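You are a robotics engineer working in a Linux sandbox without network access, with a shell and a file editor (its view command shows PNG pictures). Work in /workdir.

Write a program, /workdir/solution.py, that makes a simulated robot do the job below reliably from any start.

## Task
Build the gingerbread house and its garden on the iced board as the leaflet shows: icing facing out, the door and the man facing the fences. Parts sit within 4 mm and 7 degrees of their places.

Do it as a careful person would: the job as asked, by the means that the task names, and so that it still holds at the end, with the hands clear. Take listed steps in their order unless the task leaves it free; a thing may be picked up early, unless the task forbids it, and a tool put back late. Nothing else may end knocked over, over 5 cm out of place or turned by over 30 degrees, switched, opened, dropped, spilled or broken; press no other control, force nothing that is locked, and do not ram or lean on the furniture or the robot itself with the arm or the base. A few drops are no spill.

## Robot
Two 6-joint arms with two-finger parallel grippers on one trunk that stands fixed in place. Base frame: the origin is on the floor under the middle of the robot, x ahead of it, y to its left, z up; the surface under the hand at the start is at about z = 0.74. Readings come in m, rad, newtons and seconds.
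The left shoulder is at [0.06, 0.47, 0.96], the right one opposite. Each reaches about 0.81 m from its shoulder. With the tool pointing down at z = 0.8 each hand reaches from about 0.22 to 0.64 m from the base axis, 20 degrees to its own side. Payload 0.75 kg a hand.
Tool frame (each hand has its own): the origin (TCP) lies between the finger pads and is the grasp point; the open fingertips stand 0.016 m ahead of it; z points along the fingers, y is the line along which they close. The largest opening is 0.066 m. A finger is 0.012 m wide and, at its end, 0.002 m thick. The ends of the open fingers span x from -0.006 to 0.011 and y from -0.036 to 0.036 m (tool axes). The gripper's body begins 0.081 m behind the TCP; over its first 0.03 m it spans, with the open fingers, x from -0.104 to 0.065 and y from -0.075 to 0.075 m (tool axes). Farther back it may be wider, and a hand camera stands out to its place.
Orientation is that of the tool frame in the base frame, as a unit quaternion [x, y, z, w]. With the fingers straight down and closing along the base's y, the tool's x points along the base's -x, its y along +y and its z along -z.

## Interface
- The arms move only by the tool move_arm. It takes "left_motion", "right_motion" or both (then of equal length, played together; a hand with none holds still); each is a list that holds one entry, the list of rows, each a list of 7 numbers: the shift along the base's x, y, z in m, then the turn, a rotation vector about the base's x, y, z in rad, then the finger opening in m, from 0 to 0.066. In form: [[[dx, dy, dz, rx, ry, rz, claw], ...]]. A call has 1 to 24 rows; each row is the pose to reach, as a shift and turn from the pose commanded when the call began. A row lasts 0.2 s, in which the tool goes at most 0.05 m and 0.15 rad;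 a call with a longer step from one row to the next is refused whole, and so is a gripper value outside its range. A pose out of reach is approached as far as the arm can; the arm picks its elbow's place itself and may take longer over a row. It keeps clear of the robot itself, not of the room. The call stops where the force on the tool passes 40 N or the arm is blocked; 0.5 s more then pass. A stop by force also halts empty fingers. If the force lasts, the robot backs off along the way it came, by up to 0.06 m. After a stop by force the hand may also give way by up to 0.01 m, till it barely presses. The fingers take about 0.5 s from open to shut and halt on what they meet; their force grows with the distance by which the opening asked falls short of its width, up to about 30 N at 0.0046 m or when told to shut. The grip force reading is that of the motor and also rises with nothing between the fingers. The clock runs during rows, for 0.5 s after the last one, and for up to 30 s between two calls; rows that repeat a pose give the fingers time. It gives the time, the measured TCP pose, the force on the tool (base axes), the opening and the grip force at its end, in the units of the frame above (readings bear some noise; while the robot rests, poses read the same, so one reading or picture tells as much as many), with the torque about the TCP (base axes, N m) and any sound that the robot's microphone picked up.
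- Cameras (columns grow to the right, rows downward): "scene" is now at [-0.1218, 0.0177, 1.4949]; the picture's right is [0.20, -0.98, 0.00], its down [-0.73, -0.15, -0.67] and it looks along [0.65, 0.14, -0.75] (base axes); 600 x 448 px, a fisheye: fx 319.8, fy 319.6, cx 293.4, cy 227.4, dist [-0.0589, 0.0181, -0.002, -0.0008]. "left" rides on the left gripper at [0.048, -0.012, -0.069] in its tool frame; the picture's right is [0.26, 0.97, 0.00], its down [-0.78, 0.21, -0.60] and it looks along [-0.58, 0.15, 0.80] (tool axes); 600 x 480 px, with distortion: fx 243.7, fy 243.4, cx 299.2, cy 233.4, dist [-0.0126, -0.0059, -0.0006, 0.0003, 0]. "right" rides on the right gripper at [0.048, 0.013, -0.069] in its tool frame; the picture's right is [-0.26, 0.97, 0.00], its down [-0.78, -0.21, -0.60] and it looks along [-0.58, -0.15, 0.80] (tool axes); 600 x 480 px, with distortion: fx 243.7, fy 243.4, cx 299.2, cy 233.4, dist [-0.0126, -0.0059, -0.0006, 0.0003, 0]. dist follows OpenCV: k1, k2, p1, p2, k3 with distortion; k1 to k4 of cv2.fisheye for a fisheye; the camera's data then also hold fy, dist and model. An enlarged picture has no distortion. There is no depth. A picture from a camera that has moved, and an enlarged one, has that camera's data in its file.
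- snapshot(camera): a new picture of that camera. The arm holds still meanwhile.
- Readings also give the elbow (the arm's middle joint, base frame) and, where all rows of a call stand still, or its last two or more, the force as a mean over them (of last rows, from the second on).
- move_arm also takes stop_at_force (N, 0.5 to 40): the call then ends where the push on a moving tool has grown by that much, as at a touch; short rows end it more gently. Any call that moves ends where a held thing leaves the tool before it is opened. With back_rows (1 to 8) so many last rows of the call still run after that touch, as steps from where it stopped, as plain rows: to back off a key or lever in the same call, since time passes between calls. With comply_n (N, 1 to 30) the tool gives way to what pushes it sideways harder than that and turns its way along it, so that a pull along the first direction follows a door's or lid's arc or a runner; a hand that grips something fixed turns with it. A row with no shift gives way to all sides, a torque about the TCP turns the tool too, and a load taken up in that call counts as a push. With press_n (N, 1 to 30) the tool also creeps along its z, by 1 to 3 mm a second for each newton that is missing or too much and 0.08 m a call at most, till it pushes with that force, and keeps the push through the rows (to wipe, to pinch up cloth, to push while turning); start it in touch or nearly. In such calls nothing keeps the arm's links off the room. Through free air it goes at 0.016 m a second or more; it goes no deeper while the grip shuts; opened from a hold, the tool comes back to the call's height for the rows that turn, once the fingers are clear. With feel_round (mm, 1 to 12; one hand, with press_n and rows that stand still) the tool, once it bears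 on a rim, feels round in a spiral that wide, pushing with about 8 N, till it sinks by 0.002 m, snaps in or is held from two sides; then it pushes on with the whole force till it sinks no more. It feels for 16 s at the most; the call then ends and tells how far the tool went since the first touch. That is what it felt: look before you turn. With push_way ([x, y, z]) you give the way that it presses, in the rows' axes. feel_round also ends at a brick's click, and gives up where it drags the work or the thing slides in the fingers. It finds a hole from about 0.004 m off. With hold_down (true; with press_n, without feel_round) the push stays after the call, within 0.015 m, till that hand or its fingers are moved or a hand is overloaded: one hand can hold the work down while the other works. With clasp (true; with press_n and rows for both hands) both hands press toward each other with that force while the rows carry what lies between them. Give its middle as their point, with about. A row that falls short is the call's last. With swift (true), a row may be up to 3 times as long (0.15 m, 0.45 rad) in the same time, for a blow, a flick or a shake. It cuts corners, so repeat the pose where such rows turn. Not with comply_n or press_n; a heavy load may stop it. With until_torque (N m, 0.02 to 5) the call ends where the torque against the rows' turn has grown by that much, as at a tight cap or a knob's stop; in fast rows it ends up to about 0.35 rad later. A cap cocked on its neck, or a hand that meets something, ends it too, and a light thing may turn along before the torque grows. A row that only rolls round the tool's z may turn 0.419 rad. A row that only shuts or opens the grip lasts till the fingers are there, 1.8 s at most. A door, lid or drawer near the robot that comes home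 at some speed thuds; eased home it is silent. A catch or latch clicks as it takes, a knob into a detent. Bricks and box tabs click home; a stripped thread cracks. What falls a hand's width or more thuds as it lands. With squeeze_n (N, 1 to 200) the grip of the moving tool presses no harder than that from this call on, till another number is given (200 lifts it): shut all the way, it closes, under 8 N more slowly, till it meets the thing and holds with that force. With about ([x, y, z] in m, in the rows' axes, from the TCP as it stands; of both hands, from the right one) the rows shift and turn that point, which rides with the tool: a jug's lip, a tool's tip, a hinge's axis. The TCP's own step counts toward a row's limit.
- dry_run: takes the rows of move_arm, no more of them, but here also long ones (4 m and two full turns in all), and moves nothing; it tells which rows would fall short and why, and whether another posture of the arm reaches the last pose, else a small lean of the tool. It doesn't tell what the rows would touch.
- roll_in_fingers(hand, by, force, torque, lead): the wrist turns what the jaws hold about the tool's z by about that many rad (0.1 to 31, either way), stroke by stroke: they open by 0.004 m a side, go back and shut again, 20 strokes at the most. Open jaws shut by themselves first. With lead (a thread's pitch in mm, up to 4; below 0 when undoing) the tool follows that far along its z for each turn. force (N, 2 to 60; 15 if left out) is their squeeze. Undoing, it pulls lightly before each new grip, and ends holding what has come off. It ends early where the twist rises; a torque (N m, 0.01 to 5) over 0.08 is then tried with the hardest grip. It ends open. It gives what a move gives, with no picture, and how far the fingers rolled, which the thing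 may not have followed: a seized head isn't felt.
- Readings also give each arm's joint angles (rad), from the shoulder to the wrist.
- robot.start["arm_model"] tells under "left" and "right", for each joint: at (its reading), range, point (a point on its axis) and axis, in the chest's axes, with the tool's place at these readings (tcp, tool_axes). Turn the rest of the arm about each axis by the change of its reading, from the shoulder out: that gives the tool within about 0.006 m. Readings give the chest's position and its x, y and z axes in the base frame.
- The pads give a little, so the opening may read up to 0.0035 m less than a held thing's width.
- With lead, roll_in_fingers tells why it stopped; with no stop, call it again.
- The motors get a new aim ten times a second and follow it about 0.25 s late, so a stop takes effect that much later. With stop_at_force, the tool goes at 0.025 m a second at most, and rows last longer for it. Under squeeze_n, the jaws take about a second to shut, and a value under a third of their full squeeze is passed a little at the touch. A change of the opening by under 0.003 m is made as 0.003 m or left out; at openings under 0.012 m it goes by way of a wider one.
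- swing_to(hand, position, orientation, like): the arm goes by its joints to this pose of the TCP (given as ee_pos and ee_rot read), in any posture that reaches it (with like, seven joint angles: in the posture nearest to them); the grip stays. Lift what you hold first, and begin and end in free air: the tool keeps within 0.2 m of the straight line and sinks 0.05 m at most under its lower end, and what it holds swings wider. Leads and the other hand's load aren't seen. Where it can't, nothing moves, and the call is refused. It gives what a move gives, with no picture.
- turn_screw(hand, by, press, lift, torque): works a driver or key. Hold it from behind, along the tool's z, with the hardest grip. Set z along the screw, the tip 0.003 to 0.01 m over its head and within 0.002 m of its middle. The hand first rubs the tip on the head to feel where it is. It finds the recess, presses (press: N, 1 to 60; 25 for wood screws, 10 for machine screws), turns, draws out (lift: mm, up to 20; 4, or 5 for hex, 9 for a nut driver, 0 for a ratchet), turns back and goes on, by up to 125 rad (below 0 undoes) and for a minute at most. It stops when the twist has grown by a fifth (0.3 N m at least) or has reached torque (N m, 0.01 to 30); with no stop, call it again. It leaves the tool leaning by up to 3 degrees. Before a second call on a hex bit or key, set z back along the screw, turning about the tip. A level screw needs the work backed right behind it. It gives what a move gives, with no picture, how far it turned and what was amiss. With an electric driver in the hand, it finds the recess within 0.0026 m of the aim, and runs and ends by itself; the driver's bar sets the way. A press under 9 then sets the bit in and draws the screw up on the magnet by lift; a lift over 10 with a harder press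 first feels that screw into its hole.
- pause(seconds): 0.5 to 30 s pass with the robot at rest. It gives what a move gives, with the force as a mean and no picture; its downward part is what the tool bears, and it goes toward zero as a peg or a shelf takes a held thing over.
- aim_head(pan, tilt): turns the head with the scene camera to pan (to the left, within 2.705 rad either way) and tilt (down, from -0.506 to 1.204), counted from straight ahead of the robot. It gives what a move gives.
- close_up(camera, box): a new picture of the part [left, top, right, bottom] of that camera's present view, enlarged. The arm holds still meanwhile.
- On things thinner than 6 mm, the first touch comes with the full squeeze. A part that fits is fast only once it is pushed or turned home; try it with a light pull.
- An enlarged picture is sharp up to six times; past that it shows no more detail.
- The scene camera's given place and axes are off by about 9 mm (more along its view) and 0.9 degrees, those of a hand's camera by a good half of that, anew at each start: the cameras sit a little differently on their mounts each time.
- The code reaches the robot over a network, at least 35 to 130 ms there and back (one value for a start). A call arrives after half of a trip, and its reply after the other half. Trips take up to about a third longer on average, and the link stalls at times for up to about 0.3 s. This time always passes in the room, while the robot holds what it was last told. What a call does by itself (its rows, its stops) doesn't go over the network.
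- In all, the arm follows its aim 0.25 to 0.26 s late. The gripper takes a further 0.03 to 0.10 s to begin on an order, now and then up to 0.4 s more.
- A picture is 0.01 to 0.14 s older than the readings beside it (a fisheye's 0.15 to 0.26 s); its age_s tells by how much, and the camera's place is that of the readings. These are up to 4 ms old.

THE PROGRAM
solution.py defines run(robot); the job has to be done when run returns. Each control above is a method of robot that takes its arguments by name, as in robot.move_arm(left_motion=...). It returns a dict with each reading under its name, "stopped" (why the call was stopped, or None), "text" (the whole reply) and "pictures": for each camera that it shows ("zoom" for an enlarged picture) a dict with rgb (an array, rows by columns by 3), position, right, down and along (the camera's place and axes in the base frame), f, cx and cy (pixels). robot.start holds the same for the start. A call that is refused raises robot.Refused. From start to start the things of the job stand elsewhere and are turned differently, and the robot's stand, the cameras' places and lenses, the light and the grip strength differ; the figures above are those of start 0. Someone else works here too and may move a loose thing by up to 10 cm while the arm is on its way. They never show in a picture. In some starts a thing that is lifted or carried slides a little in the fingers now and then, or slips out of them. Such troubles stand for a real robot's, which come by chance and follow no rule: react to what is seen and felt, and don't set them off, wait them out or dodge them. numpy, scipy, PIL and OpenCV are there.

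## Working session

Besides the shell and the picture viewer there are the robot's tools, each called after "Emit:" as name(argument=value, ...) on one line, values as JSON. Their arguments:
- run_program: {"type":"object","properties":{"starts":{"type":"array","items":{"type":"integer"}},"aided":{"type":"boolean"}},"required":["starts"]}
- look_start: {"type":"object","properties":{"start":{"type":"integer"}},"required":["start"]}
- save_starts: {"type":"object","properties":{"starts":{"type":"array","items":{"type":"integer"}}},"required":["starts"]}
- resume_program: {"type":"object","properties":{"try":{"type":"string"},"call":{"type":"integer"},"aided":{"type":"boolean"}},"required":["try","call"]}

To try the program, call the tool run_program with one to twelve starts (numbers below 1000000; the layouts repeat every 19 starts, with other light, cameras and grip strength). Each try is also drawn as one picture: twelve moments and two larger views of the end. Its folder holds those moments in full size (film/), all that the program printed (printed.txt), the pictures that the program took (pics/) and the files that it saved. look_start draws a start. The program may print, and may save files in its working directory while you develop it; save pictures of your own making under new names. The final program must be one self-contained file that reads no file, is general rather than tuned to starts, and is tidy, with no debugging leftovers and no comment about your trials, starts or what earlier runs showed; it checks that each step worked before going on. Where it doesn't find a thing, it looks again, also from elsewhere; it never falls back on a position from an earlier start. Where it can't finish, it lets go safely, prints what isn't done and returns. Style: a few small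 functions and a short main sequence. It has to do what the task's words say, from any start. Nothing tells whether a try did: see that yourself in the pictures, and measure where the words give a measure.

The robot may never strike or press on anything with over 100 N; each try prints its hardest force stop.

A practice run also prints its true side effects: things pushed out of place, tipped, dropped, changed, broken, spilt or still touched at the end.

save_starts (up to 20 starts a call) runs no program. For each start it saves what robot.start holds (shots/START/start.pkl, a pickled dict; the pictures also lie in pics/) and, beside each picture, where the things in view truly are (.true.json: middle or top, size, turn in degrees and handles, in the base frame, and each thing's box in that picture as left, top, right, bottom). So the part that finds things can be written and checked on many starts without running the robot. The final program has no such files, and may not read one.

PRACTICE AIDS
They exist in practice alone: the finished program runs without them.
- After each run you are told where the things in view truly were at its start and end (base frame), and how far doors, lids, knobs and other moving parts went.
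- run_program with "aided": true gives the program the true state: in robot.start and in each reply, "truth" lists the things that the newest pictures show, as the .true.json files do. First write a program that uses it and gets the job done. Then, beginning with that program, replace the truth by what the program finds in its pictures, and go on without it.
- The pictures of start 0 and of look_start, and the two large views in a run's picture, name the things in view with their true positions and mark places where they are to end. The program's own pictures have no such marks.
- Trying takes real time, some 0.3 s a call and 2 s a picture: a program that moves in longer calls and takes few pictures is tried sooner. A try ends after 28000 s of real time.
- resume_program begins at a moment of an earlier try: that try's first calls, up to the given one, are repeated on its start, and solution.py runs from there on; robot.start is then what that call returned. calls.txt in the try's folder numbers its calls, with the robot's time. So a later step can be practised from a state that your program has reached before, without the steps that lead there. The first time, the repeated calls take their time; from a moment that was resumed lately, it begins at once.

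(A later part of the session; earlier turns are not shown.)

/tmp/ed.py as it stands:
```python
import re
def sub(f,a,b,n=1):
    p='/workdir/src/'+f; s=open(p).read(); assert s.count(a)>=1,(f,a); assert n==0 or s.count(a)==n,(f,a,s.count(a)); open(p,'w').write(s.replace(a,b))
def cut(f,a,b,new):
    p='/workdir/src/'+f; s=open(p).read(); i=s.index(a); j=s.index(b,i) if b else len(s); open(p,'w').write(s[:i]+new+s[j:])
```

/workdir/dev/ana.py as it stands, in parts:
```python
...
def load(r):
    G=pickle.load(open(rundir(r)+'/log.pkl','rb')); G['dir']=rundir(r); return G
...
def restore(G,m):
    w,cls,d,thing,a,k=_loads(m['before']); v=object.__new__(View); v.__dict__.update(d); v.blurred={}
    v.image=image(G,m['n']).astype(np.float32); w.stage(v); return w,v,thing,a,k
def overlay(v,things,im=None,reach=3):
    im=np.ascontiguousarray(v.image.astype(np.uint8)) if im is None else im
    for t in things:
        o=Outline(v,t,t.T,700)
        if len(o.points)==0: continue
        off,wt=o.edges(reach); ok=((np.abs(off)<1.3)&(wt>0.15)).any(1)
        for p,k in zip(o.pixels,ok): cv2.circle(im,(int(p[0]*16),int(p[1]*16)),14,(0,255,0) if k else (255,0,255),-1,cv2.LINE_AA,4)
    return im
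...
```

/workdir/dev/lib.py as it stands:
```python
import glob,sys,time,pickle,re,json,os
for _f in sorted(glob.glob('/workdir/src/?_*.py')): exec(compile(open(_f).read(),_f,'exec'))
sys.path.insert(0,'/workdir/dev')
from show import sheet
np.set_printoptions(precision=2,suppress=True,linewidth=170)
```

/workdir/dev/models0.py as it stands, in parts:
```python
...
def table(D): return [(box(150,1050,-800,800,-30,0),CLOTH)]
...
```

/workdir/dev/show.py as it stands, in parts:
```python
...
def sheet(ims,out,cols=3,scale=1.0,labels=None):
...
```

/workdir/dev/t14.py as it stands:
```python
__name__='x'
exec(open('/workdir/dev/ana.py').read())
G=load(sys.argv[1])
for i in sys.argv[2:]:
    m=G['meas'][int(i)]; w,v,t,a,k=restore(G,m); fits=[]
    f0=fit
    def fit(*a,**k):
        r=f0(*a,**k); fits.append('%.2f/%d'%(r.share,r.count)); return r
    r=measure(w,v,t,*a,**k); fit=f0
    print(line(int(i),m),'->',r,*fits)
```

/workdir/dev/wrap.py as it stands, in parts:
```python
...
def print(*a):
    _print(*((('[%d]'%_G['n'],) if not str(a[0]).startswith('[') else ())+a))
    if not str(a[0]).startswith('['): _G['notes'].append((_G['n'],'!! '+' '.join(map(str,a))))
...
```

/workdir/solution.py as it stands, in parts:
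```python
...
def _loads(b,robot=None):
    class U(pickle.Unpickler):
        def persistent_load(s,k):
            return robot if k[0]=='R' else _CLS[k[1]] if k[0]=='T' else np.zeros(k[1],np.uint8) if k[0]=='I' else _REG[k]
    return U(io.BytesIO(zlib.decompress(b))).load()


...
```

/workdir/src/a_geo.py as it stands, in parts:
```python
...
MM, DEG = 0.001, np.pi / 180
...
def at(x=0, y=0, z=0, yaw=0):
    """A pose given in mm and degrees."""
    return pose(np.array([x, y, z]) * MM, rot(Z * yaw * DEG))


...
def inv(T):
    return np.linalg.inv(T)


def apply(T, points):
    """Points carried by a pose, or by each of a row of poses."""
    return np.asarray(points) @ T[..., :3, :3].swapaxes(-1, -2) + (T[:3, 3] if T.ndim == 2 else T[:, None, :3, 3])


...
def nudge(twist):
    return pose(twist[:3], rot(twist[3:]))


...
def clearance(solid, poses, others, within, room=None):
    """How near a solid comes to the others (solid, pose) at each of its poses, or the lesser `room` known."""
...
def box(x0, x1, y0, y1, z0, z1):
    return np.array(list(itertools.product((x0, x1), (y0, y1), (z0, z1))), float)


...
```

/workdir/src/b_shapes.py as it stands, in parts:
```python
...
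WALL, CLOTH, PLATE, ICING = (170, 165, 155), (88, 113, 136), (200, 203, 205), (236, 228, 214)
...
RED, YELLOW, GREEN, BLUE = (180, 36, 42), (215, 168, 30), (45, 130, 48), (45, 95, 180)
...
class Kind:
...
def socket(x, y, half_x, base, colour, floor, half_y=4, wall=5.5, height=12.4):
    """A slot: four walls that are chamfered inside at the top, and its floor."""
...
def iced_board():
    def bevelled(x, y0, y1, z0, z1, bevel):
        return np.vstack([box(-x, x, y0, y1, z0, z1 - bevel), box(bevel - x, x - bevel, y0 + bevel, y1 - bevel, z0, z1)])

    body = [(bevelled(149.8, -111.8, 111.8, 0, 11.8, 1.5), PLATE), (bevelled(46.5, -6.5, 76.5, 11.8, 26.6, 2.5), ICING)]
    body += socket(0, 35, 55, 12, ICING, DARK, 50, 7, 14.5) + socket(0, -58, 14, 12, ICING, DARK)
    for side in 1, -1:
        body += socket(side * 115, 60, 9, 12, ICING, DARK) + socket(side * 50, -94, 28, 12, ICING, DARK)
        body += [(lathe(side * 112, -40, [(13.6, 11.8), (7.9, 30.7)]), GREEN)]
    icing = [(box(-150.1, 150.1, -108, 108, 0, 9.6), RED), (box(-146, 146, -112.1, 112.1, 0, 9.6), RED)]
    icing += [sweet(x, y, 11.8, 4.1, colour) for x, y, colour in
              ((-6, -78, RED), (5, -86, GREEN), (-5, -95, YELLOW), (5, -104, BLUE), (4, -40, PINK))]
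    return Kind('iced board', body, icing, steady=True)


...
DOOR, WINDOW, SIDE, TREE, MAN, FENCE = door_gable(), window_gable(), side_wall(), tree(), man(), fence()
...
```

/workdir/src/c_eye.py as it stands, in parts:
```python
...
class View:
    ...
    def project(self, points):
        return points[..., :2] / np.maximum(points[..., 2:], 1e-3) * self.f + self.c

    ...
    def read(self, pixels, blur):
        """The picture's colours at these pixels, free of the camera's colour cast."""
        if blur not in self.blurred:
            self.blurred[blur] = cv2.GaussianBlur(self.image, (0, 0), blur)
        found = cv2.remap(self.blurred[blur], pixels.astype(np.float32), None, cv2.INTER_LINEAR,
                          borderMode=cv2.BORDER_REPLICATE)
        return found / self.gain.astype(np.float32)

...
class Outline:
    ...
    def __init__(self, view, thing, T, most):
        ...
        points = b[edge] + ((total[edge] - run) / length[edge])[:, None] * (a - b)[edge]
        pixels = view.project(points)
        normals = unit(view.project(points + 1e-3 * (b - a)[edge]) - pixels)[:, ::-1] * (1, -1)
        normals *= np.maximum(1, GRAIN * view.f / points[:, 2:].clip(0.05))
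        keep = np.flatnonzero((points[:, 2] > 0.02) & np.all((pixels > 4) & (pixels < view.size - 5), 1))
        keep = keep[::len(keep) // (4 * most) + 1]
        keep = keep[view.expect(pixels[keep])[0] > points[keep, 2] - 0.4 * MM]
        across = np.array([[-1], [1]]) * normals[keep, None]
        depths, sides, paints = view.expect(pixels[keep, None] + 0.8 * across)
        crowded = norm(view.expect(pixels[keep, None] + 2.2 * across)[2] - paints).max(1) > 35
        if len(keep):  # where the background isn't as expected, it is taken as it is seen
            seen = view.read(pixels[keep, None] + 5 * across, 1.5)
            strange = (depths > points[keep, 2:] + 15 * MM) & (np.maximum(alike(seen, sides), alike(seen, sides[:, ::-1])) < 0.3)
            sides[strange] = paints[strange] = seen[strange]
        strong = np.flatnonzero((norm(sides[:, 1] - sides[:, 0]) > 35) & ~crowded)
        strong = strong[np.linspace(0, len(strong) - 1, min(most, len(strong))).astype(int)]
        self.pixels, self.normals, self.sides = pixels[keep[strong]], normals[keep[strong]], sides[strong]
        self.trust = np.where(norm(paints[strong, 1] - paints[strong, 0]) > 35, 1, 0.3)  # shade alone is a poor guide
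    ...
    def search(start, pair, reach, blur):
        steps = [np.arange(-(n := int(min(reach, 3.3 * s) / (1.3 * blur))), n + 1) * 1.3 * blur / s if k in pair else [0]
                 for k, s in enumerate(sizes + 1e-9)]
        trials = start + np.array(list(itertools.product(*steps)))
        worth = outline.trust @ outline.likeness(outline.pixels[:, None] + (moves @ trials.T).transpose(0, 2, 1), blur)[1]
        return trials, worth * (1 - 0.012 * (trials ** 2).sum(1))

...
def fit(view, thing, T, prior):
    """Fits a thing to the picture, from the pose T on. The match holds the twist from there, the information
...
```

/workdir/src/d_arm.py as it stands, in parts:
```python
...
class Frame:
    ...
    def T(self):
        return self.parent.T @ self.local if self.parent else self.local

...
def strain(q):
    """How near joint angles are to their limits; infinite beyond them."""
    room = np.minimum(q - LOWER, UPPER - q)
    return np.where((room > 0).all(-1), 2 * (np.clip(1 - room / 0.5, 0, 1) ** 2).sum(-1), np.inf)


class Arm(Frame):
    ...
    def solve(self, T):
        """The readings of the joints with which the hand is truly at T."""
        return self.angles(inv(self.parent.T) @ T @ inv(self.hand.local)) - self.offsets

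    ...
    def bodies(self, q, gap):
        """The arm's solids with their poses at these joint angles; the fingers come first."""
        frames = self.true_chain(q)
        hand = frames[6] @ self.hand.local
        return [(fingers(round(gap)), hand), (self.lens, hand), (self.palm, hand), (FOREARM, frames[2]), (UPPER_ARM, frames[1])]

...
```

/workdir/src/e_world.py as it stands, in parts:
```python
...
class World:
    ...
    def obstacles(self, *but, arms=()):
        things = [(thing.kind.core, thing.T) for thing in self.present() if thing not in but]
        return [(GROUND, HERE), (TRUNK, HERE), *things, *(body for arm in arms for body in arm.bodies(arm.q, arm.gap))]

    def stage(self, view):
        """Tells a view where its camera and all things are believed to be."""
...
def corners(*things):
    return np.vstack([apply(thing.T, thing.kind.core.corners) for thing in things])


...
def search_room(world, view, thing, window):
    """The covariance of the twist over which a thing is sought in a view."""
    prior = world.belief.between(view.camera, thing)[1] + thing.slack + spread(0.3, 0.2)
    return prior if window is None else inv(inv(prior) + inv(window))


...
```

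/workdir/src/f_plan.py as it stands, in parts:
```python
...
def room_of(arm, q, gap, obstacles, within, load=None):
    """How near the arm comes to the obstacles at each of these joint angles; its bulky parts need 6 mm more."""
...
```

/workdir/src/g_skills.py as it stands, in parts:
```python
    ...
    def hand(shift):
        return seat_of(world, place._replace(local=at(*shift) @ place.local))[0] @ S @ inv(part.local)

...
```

```bash
cd /workdir && timeout 200 python dev/t14.py 10:4 $(seq 0 23) 42 44 48 56 58 68 73| grep -E "iced|yellow"; timeout 200 python dev/t14.py 10:15 $(seq 0 80) | grep iced; timeout 200 python dev/ana.py 10:4 see 4 0.62 42 44 68 73 31 39 59 33
```

```text
1:n7 s iced boar + 0.88/450 0.87/450 d6.8,2.7 -> True 0.89/450 0.89/450
10:n16 s yellow lo + 0.73/145 d0.7,1.1 -> True 0.76/139
13:n20 l iced boar + 0.88/450 0.85/450 d7.3,0.3 -> True 0.89/450 0.85/450
15:n24 l iced boar + 0.87/450 d0.9,0.0 -> True 0.84/450
16:n28 l iced boar + 0.95/450 d1.1,0.0 -> True 0.95/450
17:n30 l iced boar + 0.90/450 d0.1,0.0 -> True 0.88/450
19:n35 r iced boar + 0.87/450 0.85/450 d2.1,0.2 -> True 0.85/450 0.84/450
21:n39 r iced boar + 0.87/450 d0.0,0.0 -> True 0.84/450
22:n43 r iced boar + 0.93/450 d0.5,0.1 -> True 0.92/450
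23:n45 r iced boar + 0.88/450 d0.1,0.0 -> True 0.86/450
42:n69 r iced boar + 0.51/289 d0.1,0.0 -> False 0.38/294
44:n71 r iced boar + 0.53/179 d0.2,0.0 -> True 0.59/177
48:n81 r iced boar + 0.68/284 d0.1,0.0 -> True 0.50/243
56:n98 s iced boar + 0.81/198 d0.0,0.0 -> True 0.82/190
58:n99 r iced boar + 0.91/207 d0.1,0.0 -> True 0.90/192
68:n121 s yellow lo + 0.78/142 0.77/141 d4.3,11.6 -> True 0.50/135
73:n133 s yellow lo + 0.80/144 0.79/144 d4.8,11.7 -> False 0.46/136
1:n7 s iced boar + 0.90/450 0.90/450 d10.1,0.6 -> True 0.90/450
12:n19 l iced boar + 0.92/450 0.89/450 d8.3,0.3 -> True 0.91/450 0.88/450
14:n22 l iced boar + 0.85/450 d0.4,0.0 -> True 0.86/450
15:n26 l iced boar + 0.90/450 d0.2,0.0 -> True 0.87/450
16:n28 l iced boar + 0.88/450 d0.4,0.0 -> True 0.87/450
18:n33 r iced boar + 0.79/450 0.88/450 d2.9,0.1 -> True 0.75/450 0.78/450
20:n37 r iced boar + 0.87/450 0.86/450 d0.9,0.1 -> True 0.84/450 0.86/450
21:n41 r iced boar + 0.84/450 d0.1,0.0 -> True 0.83/450
22:n44 r iced boar + 0.90/450 d0.3,0.0 -> True 0.89/450
29:n58 s iced boar + 0.87/450 d0.0,0.0 -> True 0.87/450
31:n59 r iced boar + 0.75/325 d0.1,0.0 -> True 0.71/302
33:n61 r iced boar + 0.70/268 d0.0,0.0 -> True 0.58/256
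35:n70 r iced boar + 0.68/322 d0.0,0.0 -> True 0.64/297
55:n98 s iced boar + 0.82/406 d0.2,0.0 -> True 0.83/397
57:n99 r iced boar + 0.78/200 d0.1,0.0 -> True 0.78/180
59:n101 r iced boar + 0.64/356 d0.1,0.0 -> True 0.71/220
61:n109 s iced boar + 0.80/390 d0.1,0.0 -> True 0.79/367
63:n110 r iced boar + 0.62/221 d0.1,0.0 -> True 0.52/151
65:n112 s iced boar + 0.82/393 d0.1,0.0 -> True 0.79/386
67:n113 r iced boar + 0.61/225 d0.0,0.0 -> True 0.58/164
69:n115 r iced boar + 0.63/339 d0.0,0.0 -> True 0.59/254
71:n116 s iced boar + 0.77/320 d0.0,0.0 -> True 0.79/315
73:n119 s iced boar + 0.79/395 d0.0,0.0 -> True 0.76/386
75:n120 r iced boar + 0.78/397 d0.0,0.0 -> True 0.74/364
77:n123 r iced boar + 0.72/389 d0.0,0.0 -> True 0.70/237
```

View /workdir/pics/m.png

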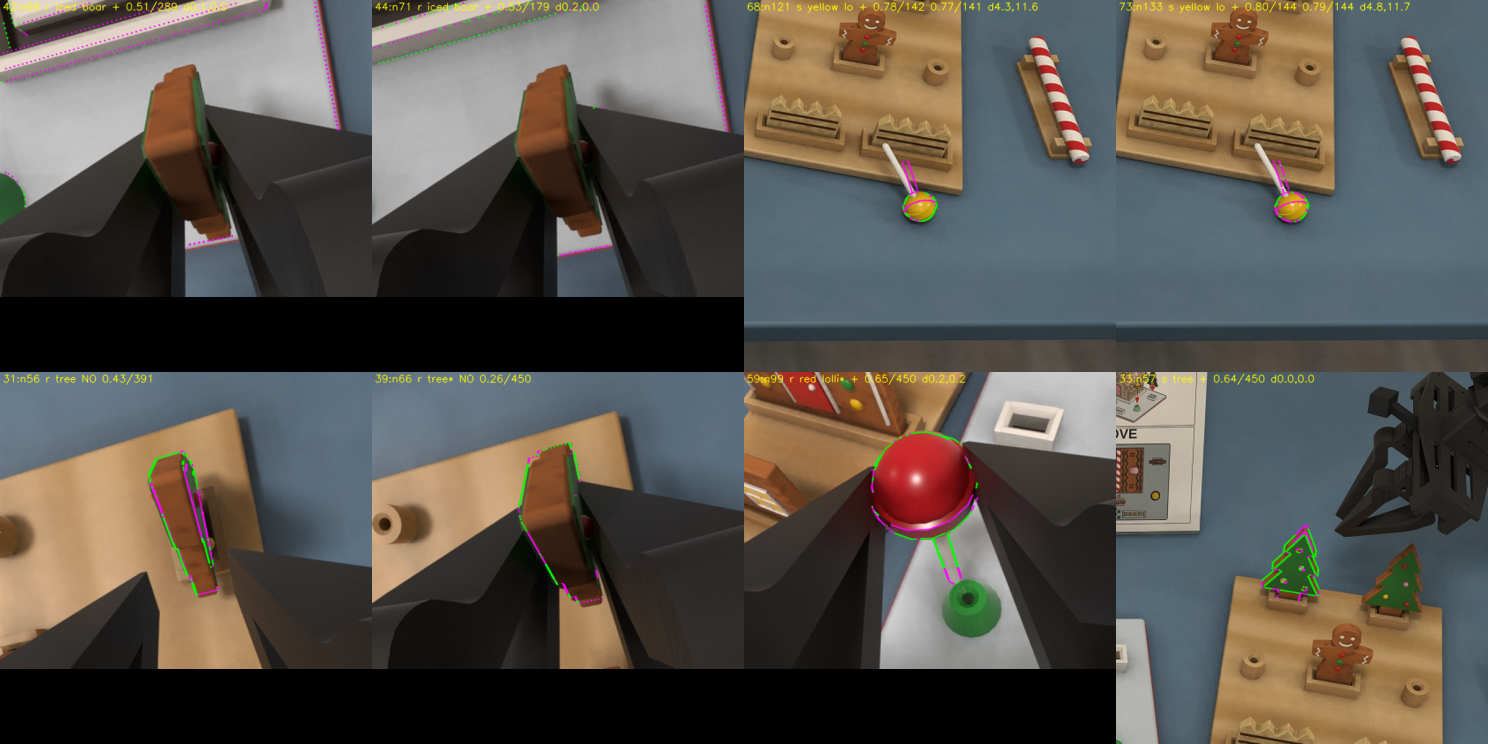

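```bash
cd /workdir && cat > dev/t16.py <<'E'
# shows the fit's own result, even where it fails
import sys
__name__='x'
exec(open('/workdir/dev/ana.py').read())
G=load(sys.argv[1]); ims=[];lab=[]
for i in sys.argv[4:]:
    m=G['meas'][int(i)]; w,v,t,a,k=restore(G,m); prior=search_room(w,v,t,*(a or [None]))
    r=fit(v,t,t.T,prior); print(i,'sigma',(np.sqrt(np.diag(prior))*[1e3,1e3,1e3,57,57,57]).round(1),'twist',(r.twist*[1e3,1e3,1e3,57,57,57]).round(1),r.share)
    t.local=t.local@nudge(r.twist); w.stage(v); ims.append(overlay(v,[t])); lab.append('%s %.2f'%(i,r.share))
sheet(ims,'/workdir/pics/m.png',int(sys.argv[2]),float(sys.argv[3]),lab)
E
timeout 200 python dev/t16.py 10:4 2 1.1 42 48
```

```text
42 sigma [3.3 3.4 1.4 0.4 0.4 3. ] twist [ 0.9  0.2 -0.1  0.  -0.  -0.2] 0.38359017076218244
48 sigma [3.3 3.3 1.2 0.4 0.4 3. ] twist [-0.5  0.4  0.   0.   0.   0. ] 0.5018484288354897
```

View /workdir/pics/m.png

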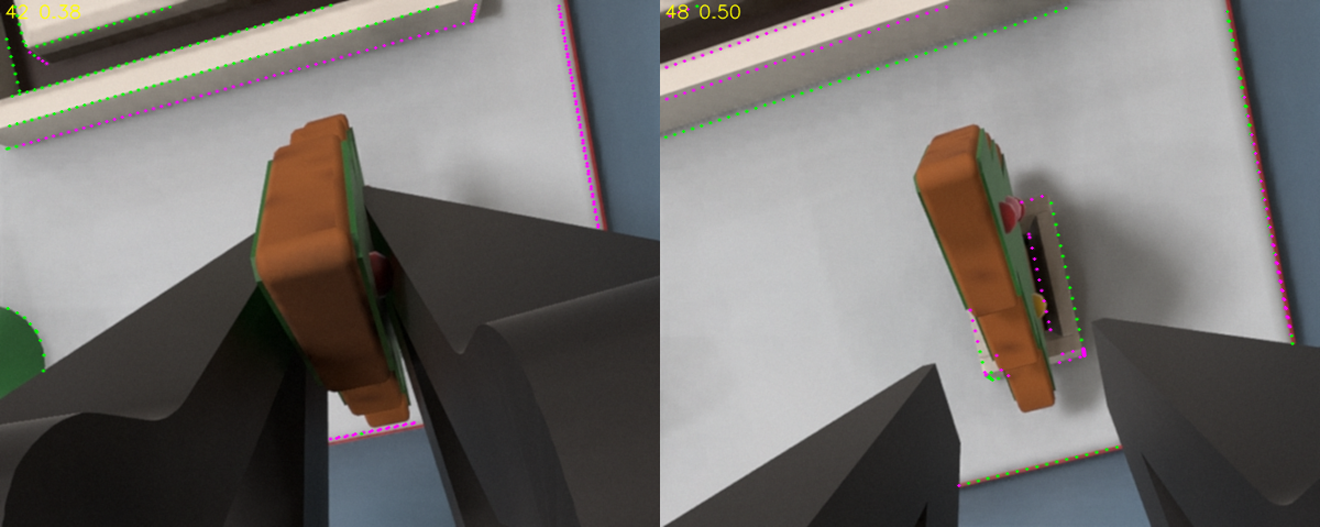

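```bash
cd /workdir && timeout 400 python - <<'E'
import sys
__name__='x'
exec(open('/workdir/dev/ana.py').read())
for R in '10:4','10:15','10:12':
  G=load(R)
  for i,m in enumerate(G['meas']):
    if m['name']!='iced board' or m['cam']=='scene' or not m['r']: continue
    w,v,t,a,k=restore(G,m); L=inv(m['camT'])@m['T']; eye=inv(L)[:3,3]/MM
    for ax,half,oth in (0,150,100),(1,112,140):
      for s in 1,-1:
        d=np.arange(-5,5,0.1); along=np.arange(-oth,oth,4.)
        P=np.zeros((len(along),len(d),3)); P[...,ax]=s*(half+d); P[...,1-ax]=along[:,None]; P[...,2]=9.6
        p=apply(L,P.reshape(-1,3)*MM).reshape(P.shape); px=v.project(p)
        ok=((px>2)&(px<v.size-3)).all((1,2))&(p[:,0,2]>0.03)&(p[:,0,2]/v.f<0.45*MM)
        if ok.sum()<6: continue
        c=v.read(px[ok],0.3); red=(c[...,0]-c[...,1])
        good=(red.max(1)>25)&(c[:,0].sum(-1)>330)&(c[:,-1,2]>c[:,-1,0]+8)
        if good.sum()<6: continue
        c=np.median(c[good],0); g=c[:,1]; r=c[:,0]-c[:,2]; j=r.argmax()
        d0=d[np.argmax(g<(g[0]+g[j])/2)]; d1=d[j+np.argmax(r[j:]<(r[j]+r[-1])/2)]
        print(R,i,'xy'[ax],s,'view slope %.2f'%((s*eye[ax]-half)/(eye[2]-10)),'white>red %.1f red>blue %.1f'%(d0,d1),c[j].round())
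E
```

```text
10:4 42 y 1 view slope -0.26 white>red 1.2 red>blue 2.3 [134.  55.  59.]
10:4 44 y 1 view slope -0.31 white>red 0.2 red>blue 1.2 [127.  51.  54.]
10:4 48 x 1 view slope 0.01 white>red -0.2 red>blue 0.9 [155.  79.  84.]
10:4 48 y 1 view slope -0.23 white>red -0.3 red>blue 0.8 [142.  56.  59.]
10:4 58 x -1 view slope -0.37 white>red -0.2 red>blue 1.0 [147. 103. 107.]
10:4 60 x -1 view slope -0.42 white>red -0.1 red>blue 1.1 [155. 113. 116.]
10:4 62 x -1 view slope -0.52 white>red -0.1 red>blue 1.0 [163. 125. 129.]
10:15 31 y -1 view slope -0.21 white>red 0.1 red>blue 1.0 [180. 124. 133.]
10:15 33 y -1 view slope -0.24 white>red 0.1 red>blue 0.9 [199. 123. 131.]
10:15 35 y -1 view slope -0.19 white>red -0.0 red>blue 0.8 [215. 122. 131.]
10:15 57 y -1 view slope -0.00 white>red 0.1 red>blue 1.1 [133.  88.  98.]
10:15 59 y -1 view slope 0.05 white>red -0.0 red>blue 1.0 [123.  63.  68.]
10:15 63 y -1 view slope 0.04 white>red -0.2 red>blue 0.9 [136.  82.  91.]
10:15 67 y -1 view slope 0.04 white>red -0.0 red>blue 1.0 [123.  70.  78.]
10:15 69 y -1 view slope 0.04 white>red -0.0 red>blue 0.9 [126.  59.  67.]
10:15 75 y -1 view slope -0.01 white>red -0.0 red>blue 1.0 [143. 101. 110.]
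10:15 77 y -1 view slope 0.07 white>red -0.0 red>blue 1.1 [118.  57.  63.]
10:12 18 y -1 view slope -0.09 white>red -0.3 red>blue 0.8 [149.  98. 104.]
10:12 22 y -1 view slope -0.09 white>red -0.1 red>blue 0.8 [107.  68.  73.]
10:12 23 x 1 view slope 0.23 white>red -0.3 red>blue 1.9 [104.  40.  43.]
10:12 45 y 1 view slope -0.23 white>red 0.2 red>blue 1.8 [105.  58.  60.]
10:12 47 y 1 view slope -0.19 white>red 0.4 red>blue 1.6 [84. 39. 40.]
10:12 73 x -1 view slope -0.17 white>red -0.1 red>blue 0.9 [82. 55. 57.]
10:12 77 y 1 view slope -0.33 white>red 0.1 red>blue 1.0 [88. 57. 59.]
10:12 81 y 1 view slope -0.33 white>red 0.2 red>blue 0.9 [109.  63.  61.]
10:12 121 y -1 view slope 0.45 white>red -0.2 red>blue 3.4 [164.  65.  71.]
10:12 123 y -1 view slope -0.11 white>red -0.2 red>blue 0.7 [121.  74.  81.]
```

```bash
cd /workdir && timeout 100 python - <<'E'
exec(open('/tmp/ed.py').read())
sub('c_eye.py',"pixels[keep, None] + 2.2 * across","pixels[keep, None] + 1.7 * across")
sub('c_eye.py',"pixels[keep, None] + 0.8 * across","pixels[keep, None] + 0.6 * across")
f='b_shapes.py'
cut(f,"    def bevelled(","    body += socket(0, 35",'''    block = np.vstack([box(-46.5, 46.5, -6.5, 76.5, 11.8, 24.1), box(-44, 44, -4, 74, 11.8, 26.6)])
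    body = [(box(-149.9, 149.9, -111.9, 111.9, 0, 11.6), PLATE), (block, ICING)]
''')
sub(f,"(box(-150.1, 150.1, -108, 108, 0, 9.6), RED), (box(-146, 146, -112.1, 112.1, 0, 9.6), RED)","(box(-150.9, 150.9, -108, 108, 0, 9.6), RED), (box(-146, 146, -112.9, 112.9, 0, 9.6), RED)")
sub(f,"[(13.6, 11.8), (7.9, 30.7)]","[(13.6, 11.6), (7.9, 30.7)]")
sub(f,"box(-46.5, 46.5, -6.5, 76.5, 11.8, 24.1), box(-44, 44, -4, 74, 11.8, 26.6)","box(-46.5, 46.5, -6.5, 76.5, 11.6, 24.1), box(-44, 44, -4, 74, 11.6, 26.6)")
E
(timeout 550 python dev/reg.py 'fence|man|loll|tree|trim|board|fing' 10:4 10:15 > /tmp/r1.txt 2>&1 &  timeout 550 python dev/reg.py 'gable|wall|board' 10:12 > /tmp/r2.txt 2>&1; wait); cut -c1-110 /tmp/r1.txt; echo; cut -c1-110 /tmp/r2.txt
```

```text
fence     h  n  8 ok   6>  6 none 0 share 0.59>0.61 min 0.47>0.38 mm 5.3/6.0>4.9/6.0 deg 1.7/7.7>1.8/7.7 cpu 0
fence     h* n  9 ok   6>  3 none 0 share 0.56>0.46 min 0.41>0.34 mm 6.4/8.1>6.5/7.6 deg 5.5/13.8>4.8/13.8 cpu
fence     s  n  2 ok   2>  2 none 0 share 0.83>0.92 min 0.83>0.91 mm 3.7/3.7>4.0/4.1 deg 1.9/2.1>0.9/1.0 cpu 0
fence     s* n  7 ok   2>  5 none 0 share 0.45>0.54 min 0.39>0.26 mm 4.6/6.9>4.2/6.9 deg 1.4/13.9>4.4/13.9 cpu
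fingers   h  n  8 ok   8>  8 none 0 share 0.74>0.77 min 0.68>0.51 mm ->- deg ->- cpu 0.16
iced boar h  n 32 ok  32> 30 none 0 share 0.85>0.73 min 0.51>0.45 mm 0.7/0.7>0.7/1.7 deg 0.6/0.9>0.6/0.9 cpu 0
iced boar s  n 12 ok  12> 11 none 0 share 0.84>0.73 min 0.77>0.39 mm 0.7/0.7>0.7/7.5 deg 0.6/0.7>0.5/0.7 cpu 0
man       h  n  3 ok   3>  3 none 0 share 0.66>0.80 min 0.64>0.56 mm 3.9/5.5>4.6/5.5 deg 1.0/1.4>0.9/1.1 cpu 0
man       h* n  3 ok   3>  3 none 0 share 0.57>0.66 min 0.54>0.62 mm 1.7/4.9>1.7/4.9 deg 1.6/1.7>1.4/1.7 cpu 0
man       s* n  2 ok   2>  2 none 0 share 0.78>0.84 min 0.70>0.75 mm 3.0/5.1>2.7/5.0 deg 0.6/1.1>1.2/1.5 cpu 0
red lolli h  n  3 ok   3>  3 none 0 share 0.89>0.91 min 0.84>0.88 mm 1.3/1.4>1.2/1.3 deg 0.1/0.4>0.1/0.6 cpu 0
red lolli h* n  3 ok   3>  3 none 0 share 0.57>0.62 min 0.53>0.62 mm 1.7/1.7>1.6/1.7 deg 0.2/0.7>0.3/0.6 cpu 0
red lolli s  n  2 ok   2>  2 none 0 share 0.85>0.90 min 0.77>0.84 mm 10.3/13.3>10.3/13.3 deg 0.7/0.7>0.6/0.6 c
red lolli s* n  2 ok   1>  1 none 1 share 0.38>0.37 min 0.00>0.00 mm 1.6/1.6>1.6/1.6 deg 0.1/0.3>0.1/0.3 cpu 0
tree      h  n  3 ok   0>  3 none 0 share 0.43>0.68 min 0.41>0.59 mm 1.1/1.4>1.1/1.2 deg 0.6/0.6>0.7/0.7 cpu 0
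tree      h* n  3 ok   0>  3 none 0 share 0.31>0.59 min 0.26>0.53 mm 0.6/0.8>0.6/0.9 deg 0.6/0.7>0.8/0.8 cpu 0
tree      s  n  6 ok   6>  6 none 0 share 0.64>0.71 min 0.60>0.67 mm 0.7/1.0>0.8/1.0 deg 0.6/0.6>0.6/0.6 cpu 0
tree      s* n  3 ok   3>  3 none 0 share 0.63>0.70 min 0.62>0.66 mm 0.6/1.2>0.7/1.2 deg 0.6/0.7>0.8/0.8 cpu 0
trimmings h  n 12 ok   7> 12 none 0 share 0.55>0.74 min 0.45>0.55 mm 5.1/6.6>5.1/6.2 deg 0.7/0.8>0.7/0.8 cpu 0
trimmings s  n  9 ok   9>  9 none 0 share 0.69>0.80 min 0.67>0.69 mm 3.2/5.4>3.0/4.9 deg 0.5/0.7>0.4/0.7 cpu 0
yellow lo h  n 24 ok  16> 16 none 0 share 0.70>0.59 min 0.32>0.28 mm 23.4/25.5>22.9/25.9 deg 44.3/48.9>44.4/48
yellow lo s  n 13 ok  10>  2 none 3 share 0.82>0.45 min 0.00>0.00 mm 22.3/25.5>24.3/25.5 deg 45.0/49.1>45.0/48

door gabl h  n 15 ok   6>  6 none 5 share 0.56>0.52 min 0.00>0.00 mm 1.5/2.1>1.6/1.9 deg 0.3/0.9>0.2/0.9 cpu 0
door gabl h* n  3 ok   3>  3 none 0 share 0.54>0.65 min 0.50>0.60 mm 2.2/2.2>2.2/2.5 deg 0.3/0.8>0.5/0.8 cpu 0
door gabl s  n  8 ok   8>  8 none 0 share 0.81>0.90 min 0.76>0.86 mm 1.2/1.6>1.3/1.7 deg 0.2/0.3>0.2/0.5 cpu 0
door gabl s* n  2 ok   2>  2 none 0 share 0.85>0.92 min 0.83>0.91 mm 2.4/2.5>2.6/2.8 deg 0.7/0.8>0.7/0.9 cpu 0
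iced boar h  n 33 ok  33> 32 none 0 share 0.83>0.74 min 0.64>0.49 mm 0.7/0.7>0.7/2.6 deg 0.1/0.6>0.1/0.6 cpu 0
iced boar s  n 12 ok  12> 11 none 0 share 0.85>0.79 min 0.78>0.47 mm 0.7/0.7>0.7/4.7 deg 0.1/0.7>0.1/0.6 cpu 0
side wall h  n  6 ok   6>  6 none 0 share 0.79>0.83 min 0.58>0.66 mm 2.0/3.4>2.1/3.4 deg 0.6/1.2>0.4/1.1 cpu 0
side wall h* n  8 ok   7>  7 none 0 share 0.68>0.67 min 0.39>0.40 mm 1.7/2.1>1.8/2.1 deg 0.8/1.3>0.9/1.3 cpu 0
side wall s* n  4 ok   4>  4 none 0 share 0.80>0.84 min 0.71>0.79 mm 1.5/3.2>1.8/3.2 deg 1.0/1.2>0.6/1.9 cpu 0
wall stan h  n  8 ok   6>  6 none 0 share 0.59>0.62 min 0.46>0.47 mm 1.7/3.2>1.7/3.2 deg 0.4/0.4>0.4/0.4 cpu 0
wall stan s  n  1 ok   1>  1 none 0 share 0.76>0.79 min 0.76>0.79 mm ->- deg ->- cpu 0.13
window ga h  n 15 ok   9>  9 none 6 share 0.64>0.68 min 0.00>0.00 mm 1.4/2.0>1.4/1.9 deg 0.8/1.3>0.5/1.3 cpu 0
window ga h* n  7 ok   5>  7 none 0 share 0.59>0.68 min 0.47>0.62 mm 1.8/4.3>2.0/4.3 deg 0.7/1.1>0.6/1.0 cpu 0
window ga s  n  8 ok   8>  8 none 0 share 0.86>0.92 min 0.80>0.87 mm 1.4/1.7>1.3/1.7 deg 0.4/1.3>0.4/1.3 cpu 0
window ga s* n  5 ok   5>  5 none 0 share 0.84>0.90 min 0.84>0.85 mm 2.2/3.3>2.4/3.4 deg 0.7/1.6>0.4/1.1 cpu 0
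```

```bash
cd /workdir && timeout 100 python - <<'E'
exec(open('/tmp/ed.py').read())
sub('c_eye.py',"pixels[keep, None] + 1.7 * across","pixels[keep, None] + _B * across")
sub('c_eye.py',"pixels[keep, None] + 0.6 * across","pixels[keep, None] + _A * across")
E
cat > /tmp/v.py <<'E'
import sys
__name__='x'
exec(open('/workdir/dev/ana.py').read())
data=[]
for R in sys.argv[1:]:
    G=load(R)
    for i,m in enumerate(G['meas']):
        if m['r'] is not None and re.search('tree|board|man|gable|wall|trim|red',m['name']) and (i%2 or 'board' not in m['name']): data.append((G,m))
for _A,_B in (1.2,1.2),(1.6,1.6),(1.2,2.2),(1.6,2.8):
    out={}
    for G,m in data:
        w,v,t,a,k=restore(G,m); r=fit(v,t,t.T,search_room(w,v,t,*(a or [None])))
        out.setdefault(m['name'][:4]+m['cam'][0].replace('l','h').replace('r','h'),[]).append(r.share)
    print(_A,_B,' '.join('%s %.2f/%.2f'%(k,np.mean(v),min(v)) for k,v in sorted(out.items())),flush=True)
E
(timeout 550 python /tmp/v.py 10:4 10:15 > /tmp/r1.txt 2>&1 &  timeout 550 python /tmp/v.py 10:13 > /tmp/r2.txt 2>&1; wait); cat /tmp/r1.txt; echo; cat /tmp/r2.txt
```

```text
1.2 1.2 icedh 0.70/0.48 iceds 0.71/0.62 manh 0.67/0.56 mans 0.82/0.73 red h 0.76/0.58 red s 0.86/0.79 treeh 0.42/0.34 trees 0.66/0.63 trimh 0.74/0.58 trims 0.80/0.73 walls 0.82/0.80
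1.6 1.6 icedh 0.71/0.49 iceds 0.67/0.56 manh 0.67/0.57 mans 0.78/0.67 red h 0.76/0.58 red s 0.86/0.79 treeh 0.38/0.27 trees 0.66/0.63 trimh 0.74/0.59 trims 0.80/0.73 walls 0.83/0.81
1.2 2.2 icedh 0.73/0.48 iceds 0.75/0.67 manh 0.71/0.58 mans 0.82/0.73 red h 0.76/0.56 red s 0.88/0.81 treeh 0.46/0.32 trees 0.72/0.70 trimh 0.74/0.58 trims 0.81/0.73 walls 0.84/0.82
1.6 2.8 icedh 0.72/0.47 iceds 0.70/0.62 manh 0.70/0.52 mans 0.80/0.70 red h 0.77/0.57 red s 0.88/0.83 treeh 0.42/0.25 trees 0.73/0.71 trimh 0.75/0.59 trims 0.80/0.73 walls 0.85/0.83

1.2 1.2 doorh 0.67/0.47 doors 0.89/0.86 icedh 0.69/0.09 iceds 0.70/0.63 red s 0.84/0.84 sideh 0.59/0.30 sides 0.73/0.47 trims 0.83/0.83 wallh 0.52/0.31 walls 0.84/0.84 windh 0.61/0.36 winds 0.79/0.10
1.6 1.6 doorh 0.63/0.52 doors 0.90/0.87 icedh 0.69/0.05 iceds 0.71/0.63 red s 0.86/0.86 sideh 0.58/0.27 sides 0.70/0.46 trims 0.83/0.83 wallh 0.53/0.34 walls 0.85/0.85 windh 0.58/0.31 winds 0.79/0.10
1.2 2.2 doorh 0.67/0.50 doors 0.92/0.89 icedh 0.71/0.17 iceds 0.71/0.62 red s 0.86/0.86 sideh 0.60/0.33 sides 0.73/0.49 trims 0.82/0.82 wallh 0.53/0.36 walls 0.83/0.83 windh 0.62/0.39 winds 0.80/0.09
1.6 2.8 doorh 0.66/0.50 doors 0.93/0.89 icedh 0.71/0.11 iceds 0.69/0.64 red s 0.88/0.88 sideh 0.59/0.27 sides 0.71/0.45 trims 0.83/0.83 wallh 0.55/0.34 walls 0.84/0.84 windh 0.61/0.31 winds 0.80/0.10
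```

```bash
cd /workdir && sed -i 's/_B \* across/2.2 * across/; s/_A \* across/0.8 * across/' src/c_eye.py && timeout 200 python dev/t16.py 10:15 2 1.25 29 16 55 14
```

```text
29 sigma [3.2 3.1 1.1 0.3 0.3 3. ] twist [-0.1 -0.2  0.1  0.  -0.  -0.1] 0.7611389401529132
16 sigma [4.7 4.3 2.3 0.7 0.6 3. ] twist [-0.4  0.7 -0.6 -0.2  0.2  0.1] 0.8081654017272965
55 sigma [3.2 3.1 0.9 0.2 0.2 3. ] twist [ 0.3 -0.5  0.   0.  -0.  -0.2] 0.7768306857807052
14 sigma [6.9 6.4 4.5 0.9 1.1 3.1] twist [-0.2  0.4  0.2 -0.  -0.1  0. ] 0.8060109289617486
```

View /workdir/pics/m.png

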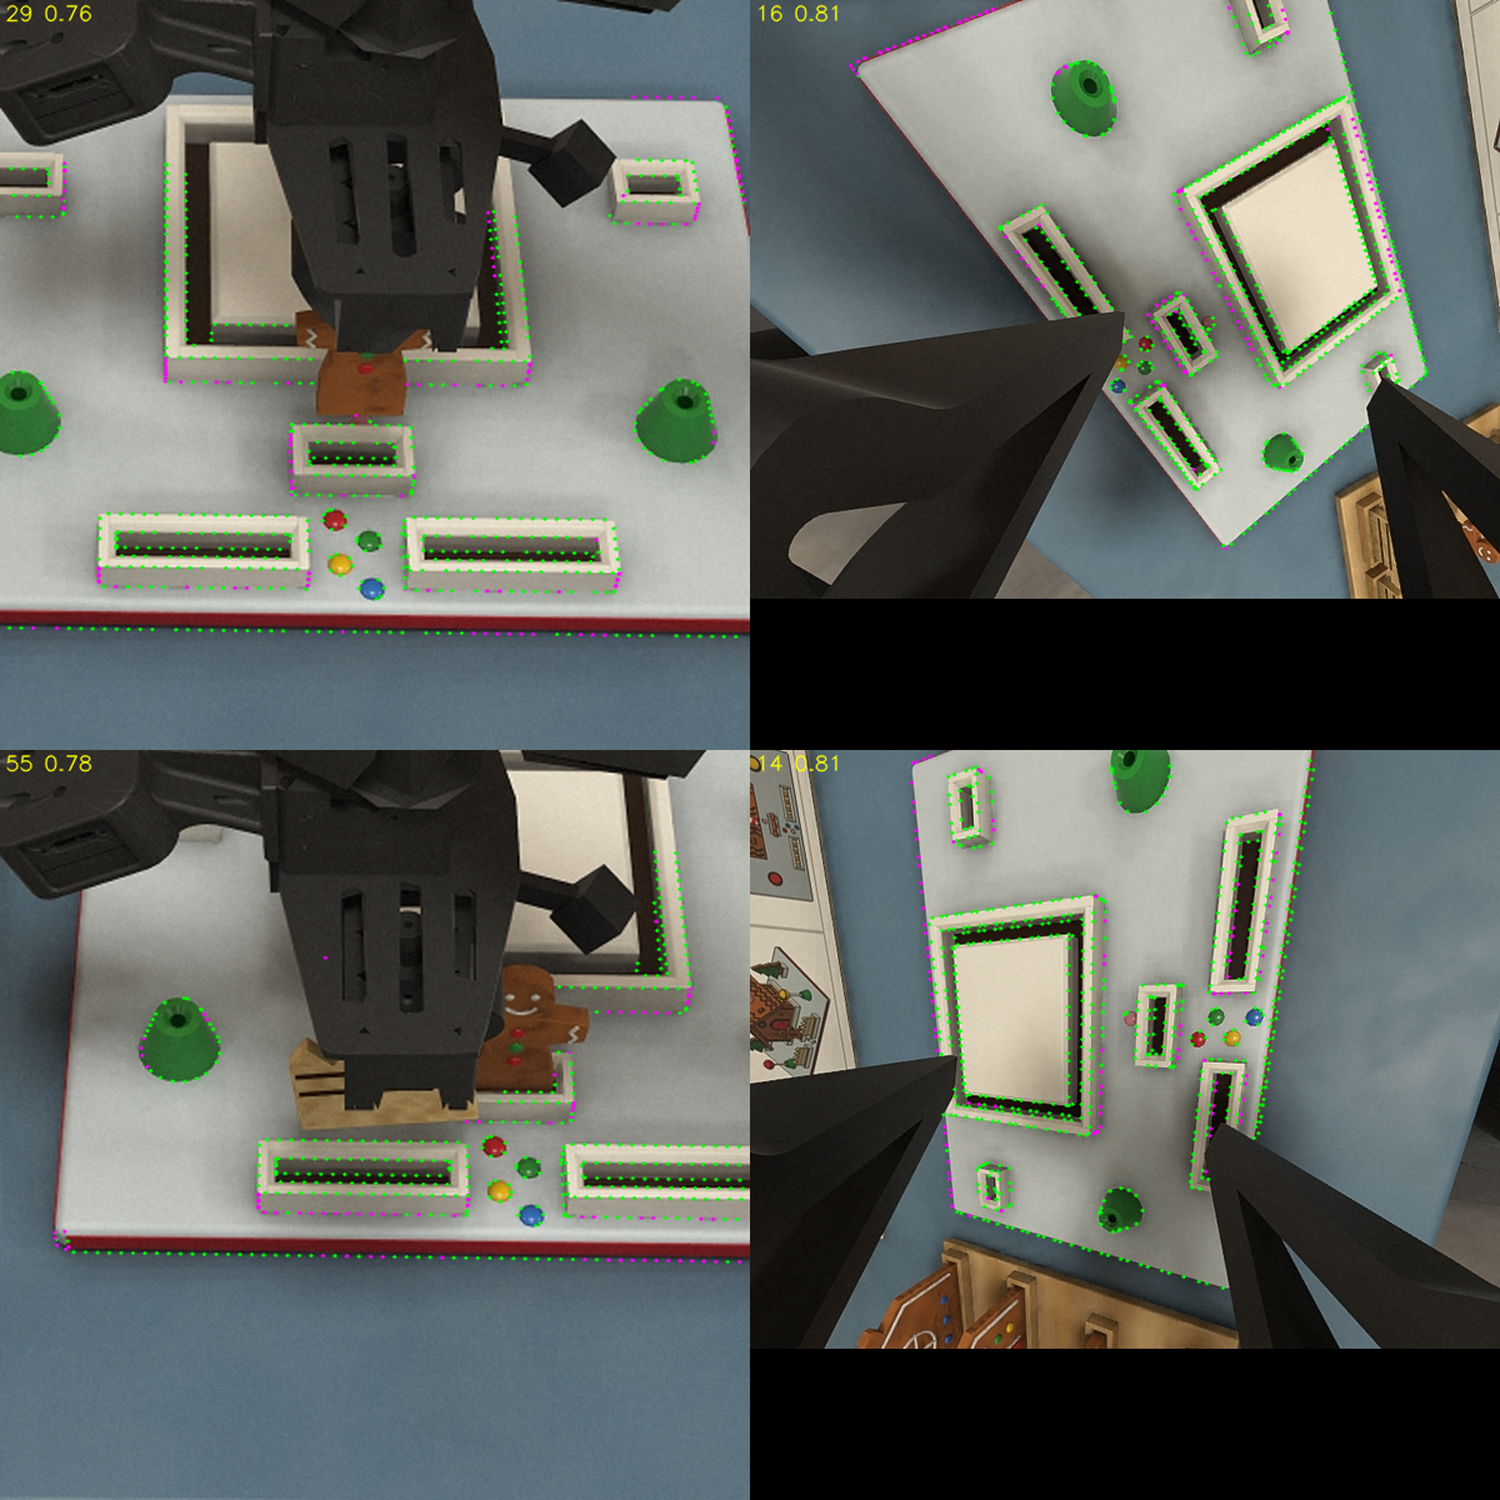

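```bash
cd /workdir && timeout 100 python - <<'E'
exec(open('/tmp/ed.py').read())
f='b_shapes.py'
cut(f,"    block = np.vstack(","    body += socket(0, 35",'''    def bevelled(x, y0, y1, z0, z1, bevel):
        return np.vstack([box(-x, x, y0, y1, z0, z1 - bevel), box(bevel - x, x - bevel, y0 + bevel, y1 - bevel, z0, z1)])

    body = [(bevelled(149.8, -111.8, 111.8, 0, 11.8, 1.2), PLATE), (bevelled(46.5, -6.5, 76.5, 11.8, 26.6, 2.5), ICING)]
''')
sub(f,"[(box(-150.9, 150.9, -108, 108, 0, 9.6), RED), (box(-146, 146, -112.9, 112.9, 0, 9.6), RED)]","[(s * ribbon + (0, 0, 5.2), RED) for s in (1, -1) for ribbon in (box(149.9, 150.7, -108, 108, -4, 4), box(-146, 146, 111.9, 112.7, -4, 4))]")
sub(f,"[(13.6, 11.6), (7.9, 30.7)]","[(13.6, 11.8), (7.9, 30.7)]")
E
(timeout 550 python dev/reg.py 'board' 10:4 10:15 > /tmp/r1.txt 2>&1 &  timeout 550 python dev/reg.py 'board' 10:12 > /tmp/r2.txt 2>&1; wait); cut -c1-110 /tmp/r1.txt; cut -c1-110 /tmp/r2.txt
```

```text
iced boar h  n 32 ok  32> 32 none 0 share 0.85>0.83 min 0.51>0.56 mm 0.7/0.7>0.7/0.9 deg 0.6/0.9>0.6/0.9 cpu 0
iced boar s  n 12 ok  12> 12 none 0 share 0.84>0.88 min 0.77>0.82 mm 0.7/0.7>0.7/6.2 deg 0.6/0.7>0.6/0.7 cpu 0
iced boar h  n 33 ok  33> 33 none 0 share 0.83>0.83 min 0.64>0.60 mm 0.7/0.7>0.7/1.0 deg 0.1/0.6>0.1/0.6 cpu 0
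iced boar s  n 12 ok  12> 12 none 0 share 0.85>0.84 min 0.78>0.76 mm 0.7/0.7>0.7/2.2 deg 0.1/0.7>0.1/0.7 cpu 0
```

```bash
cd /workdir && timeout 100 python dev/ana.py 10:15 ls | grep '#'; timeout 300 python - <<'E'
import sys
__name__='x'
exec(open('/workdir/dev/ana.py').read())
G=load('10:15'); print([(n,c[0]) for n,c in G['cks'].items()])
ns=[n for n,t in G['notes'] if 'no way' in t]
w=_loads(G['cks'][ns[0]][1]); a=w.arms[1]
print(np.degrees(a.q),a.hand.T[:3,3],a.hand.T[:3,2],a.load.T[:3,3],a.gap)
obs=w.obstacles(a.load,arms=[w.arms[0]])
for z in 0,10,20,40,60,120:
    q=a.solve((at(z=z)@a.hand.T)[None]); print(z,np.degrees(q),strain(q),room_of(a,q,a.gap,obs,0.03,a.load)/MM,[ (clearance(s,P,obs,0.03)/MM).round(0) for s,P in a.bodies(q,a.gap)])
print(w.table.corners[::2,:2])
print([(t.kind.name,t.T[:3,3]) for t in w.things if t.kind is FENCE])
E
```

```text
#46 pick_up right man
#56 put_down right man
#70 DONE 11 man 0.40 t=126
#70 pick_up right fence
#77 pick_up right fence
#82 pick_up right fence
#94 put_down right fence
#107 !! the fence doesn't go in
#107 put_down right fence
#110 !! the fence doesn't lie in the hand as it did
#110 put_down right fence
#116 !! the fence isn't where it should be
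#116 put_down right fence
#129 !! the fence doesn't go in
#129 SKIP 12 fence 
#132 pick_up right fence
#143 !! the fence doesn't lie in the hand as it did
#143 put_down right fence
#143 !! no way for the right arm
#143 put_down right fence
#143 !! no way for the right arm
#143 put_down right fence
#143 !! no way for the right arm
#143 SKIP 13 fence 
[(46, 'plan man'), (56, 'plan man'), (70, 'plan fence'), (77, 'plan fence'), (82, 'plan fence'), (94, 'plan fence'), (107, 'plan fence'), (110, 'plan fence'), (116, 'plan fence'), (132, 'plan fence'), (143, 'end')]
[ 18.28  17.89 115.51 -16.1   53.4  -47.57] [ 0.4  -0.41  0.83] [-0.07 -0.27 -0.96] [ 0.4  -0.41  0.79] 4.3
0 [[ 18.28  17.89 115.51 -16.1   53.4  -47.57]] [0.] [-1.82] [array([-2.]), array([30.]), array([30.]), array([30.]), array([-32.])]
10 [[ 18.28  16.58 115.1  -15.8   55.06 -48.12]] [0.] [-1.95] [array([-2.]), array([30.]), array([30.]), array([30.]), array([-32.])]
20 [[ 18.27  15.31 114.62 -15.52  56.74 -48.67]] [0.] [-1.6] [array([-2.]), array([30.]), array([30.]), array([30.]), array([-31.])]
40 [[ 18.27  12.91 113.49 -15.02  60.15 -49.72]] [0.] [-3.49] [array([12.]), array([30.]), array([30.]), array([30.]), array([-31.])]
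60 [[ 18.26  10.72 112.11 -14.59  63.62 -50.72]] [0.] [11.17] [array([30.]), array([30.]), array([30.]), array([30.]), array([-30.])]
120 [[ 18.24   5.43 106.48 -13.72  74.21 -53.49]] [0.] [30.] [array([30.]), array([30.]), array([30.]), array([30.]), array([-29.])]
[[ 0.92  0.55]
 [ 0.23  0.56]
 [ 0.22 -0.72]
 [ 0.9  -0.71]
 [ 0.91 -0.7 ]]
[('fence', array([ 0.4 , -0.41,  0.8 ])), ('fence', array([ 0.4 , -0.41,  0.79]))]
```

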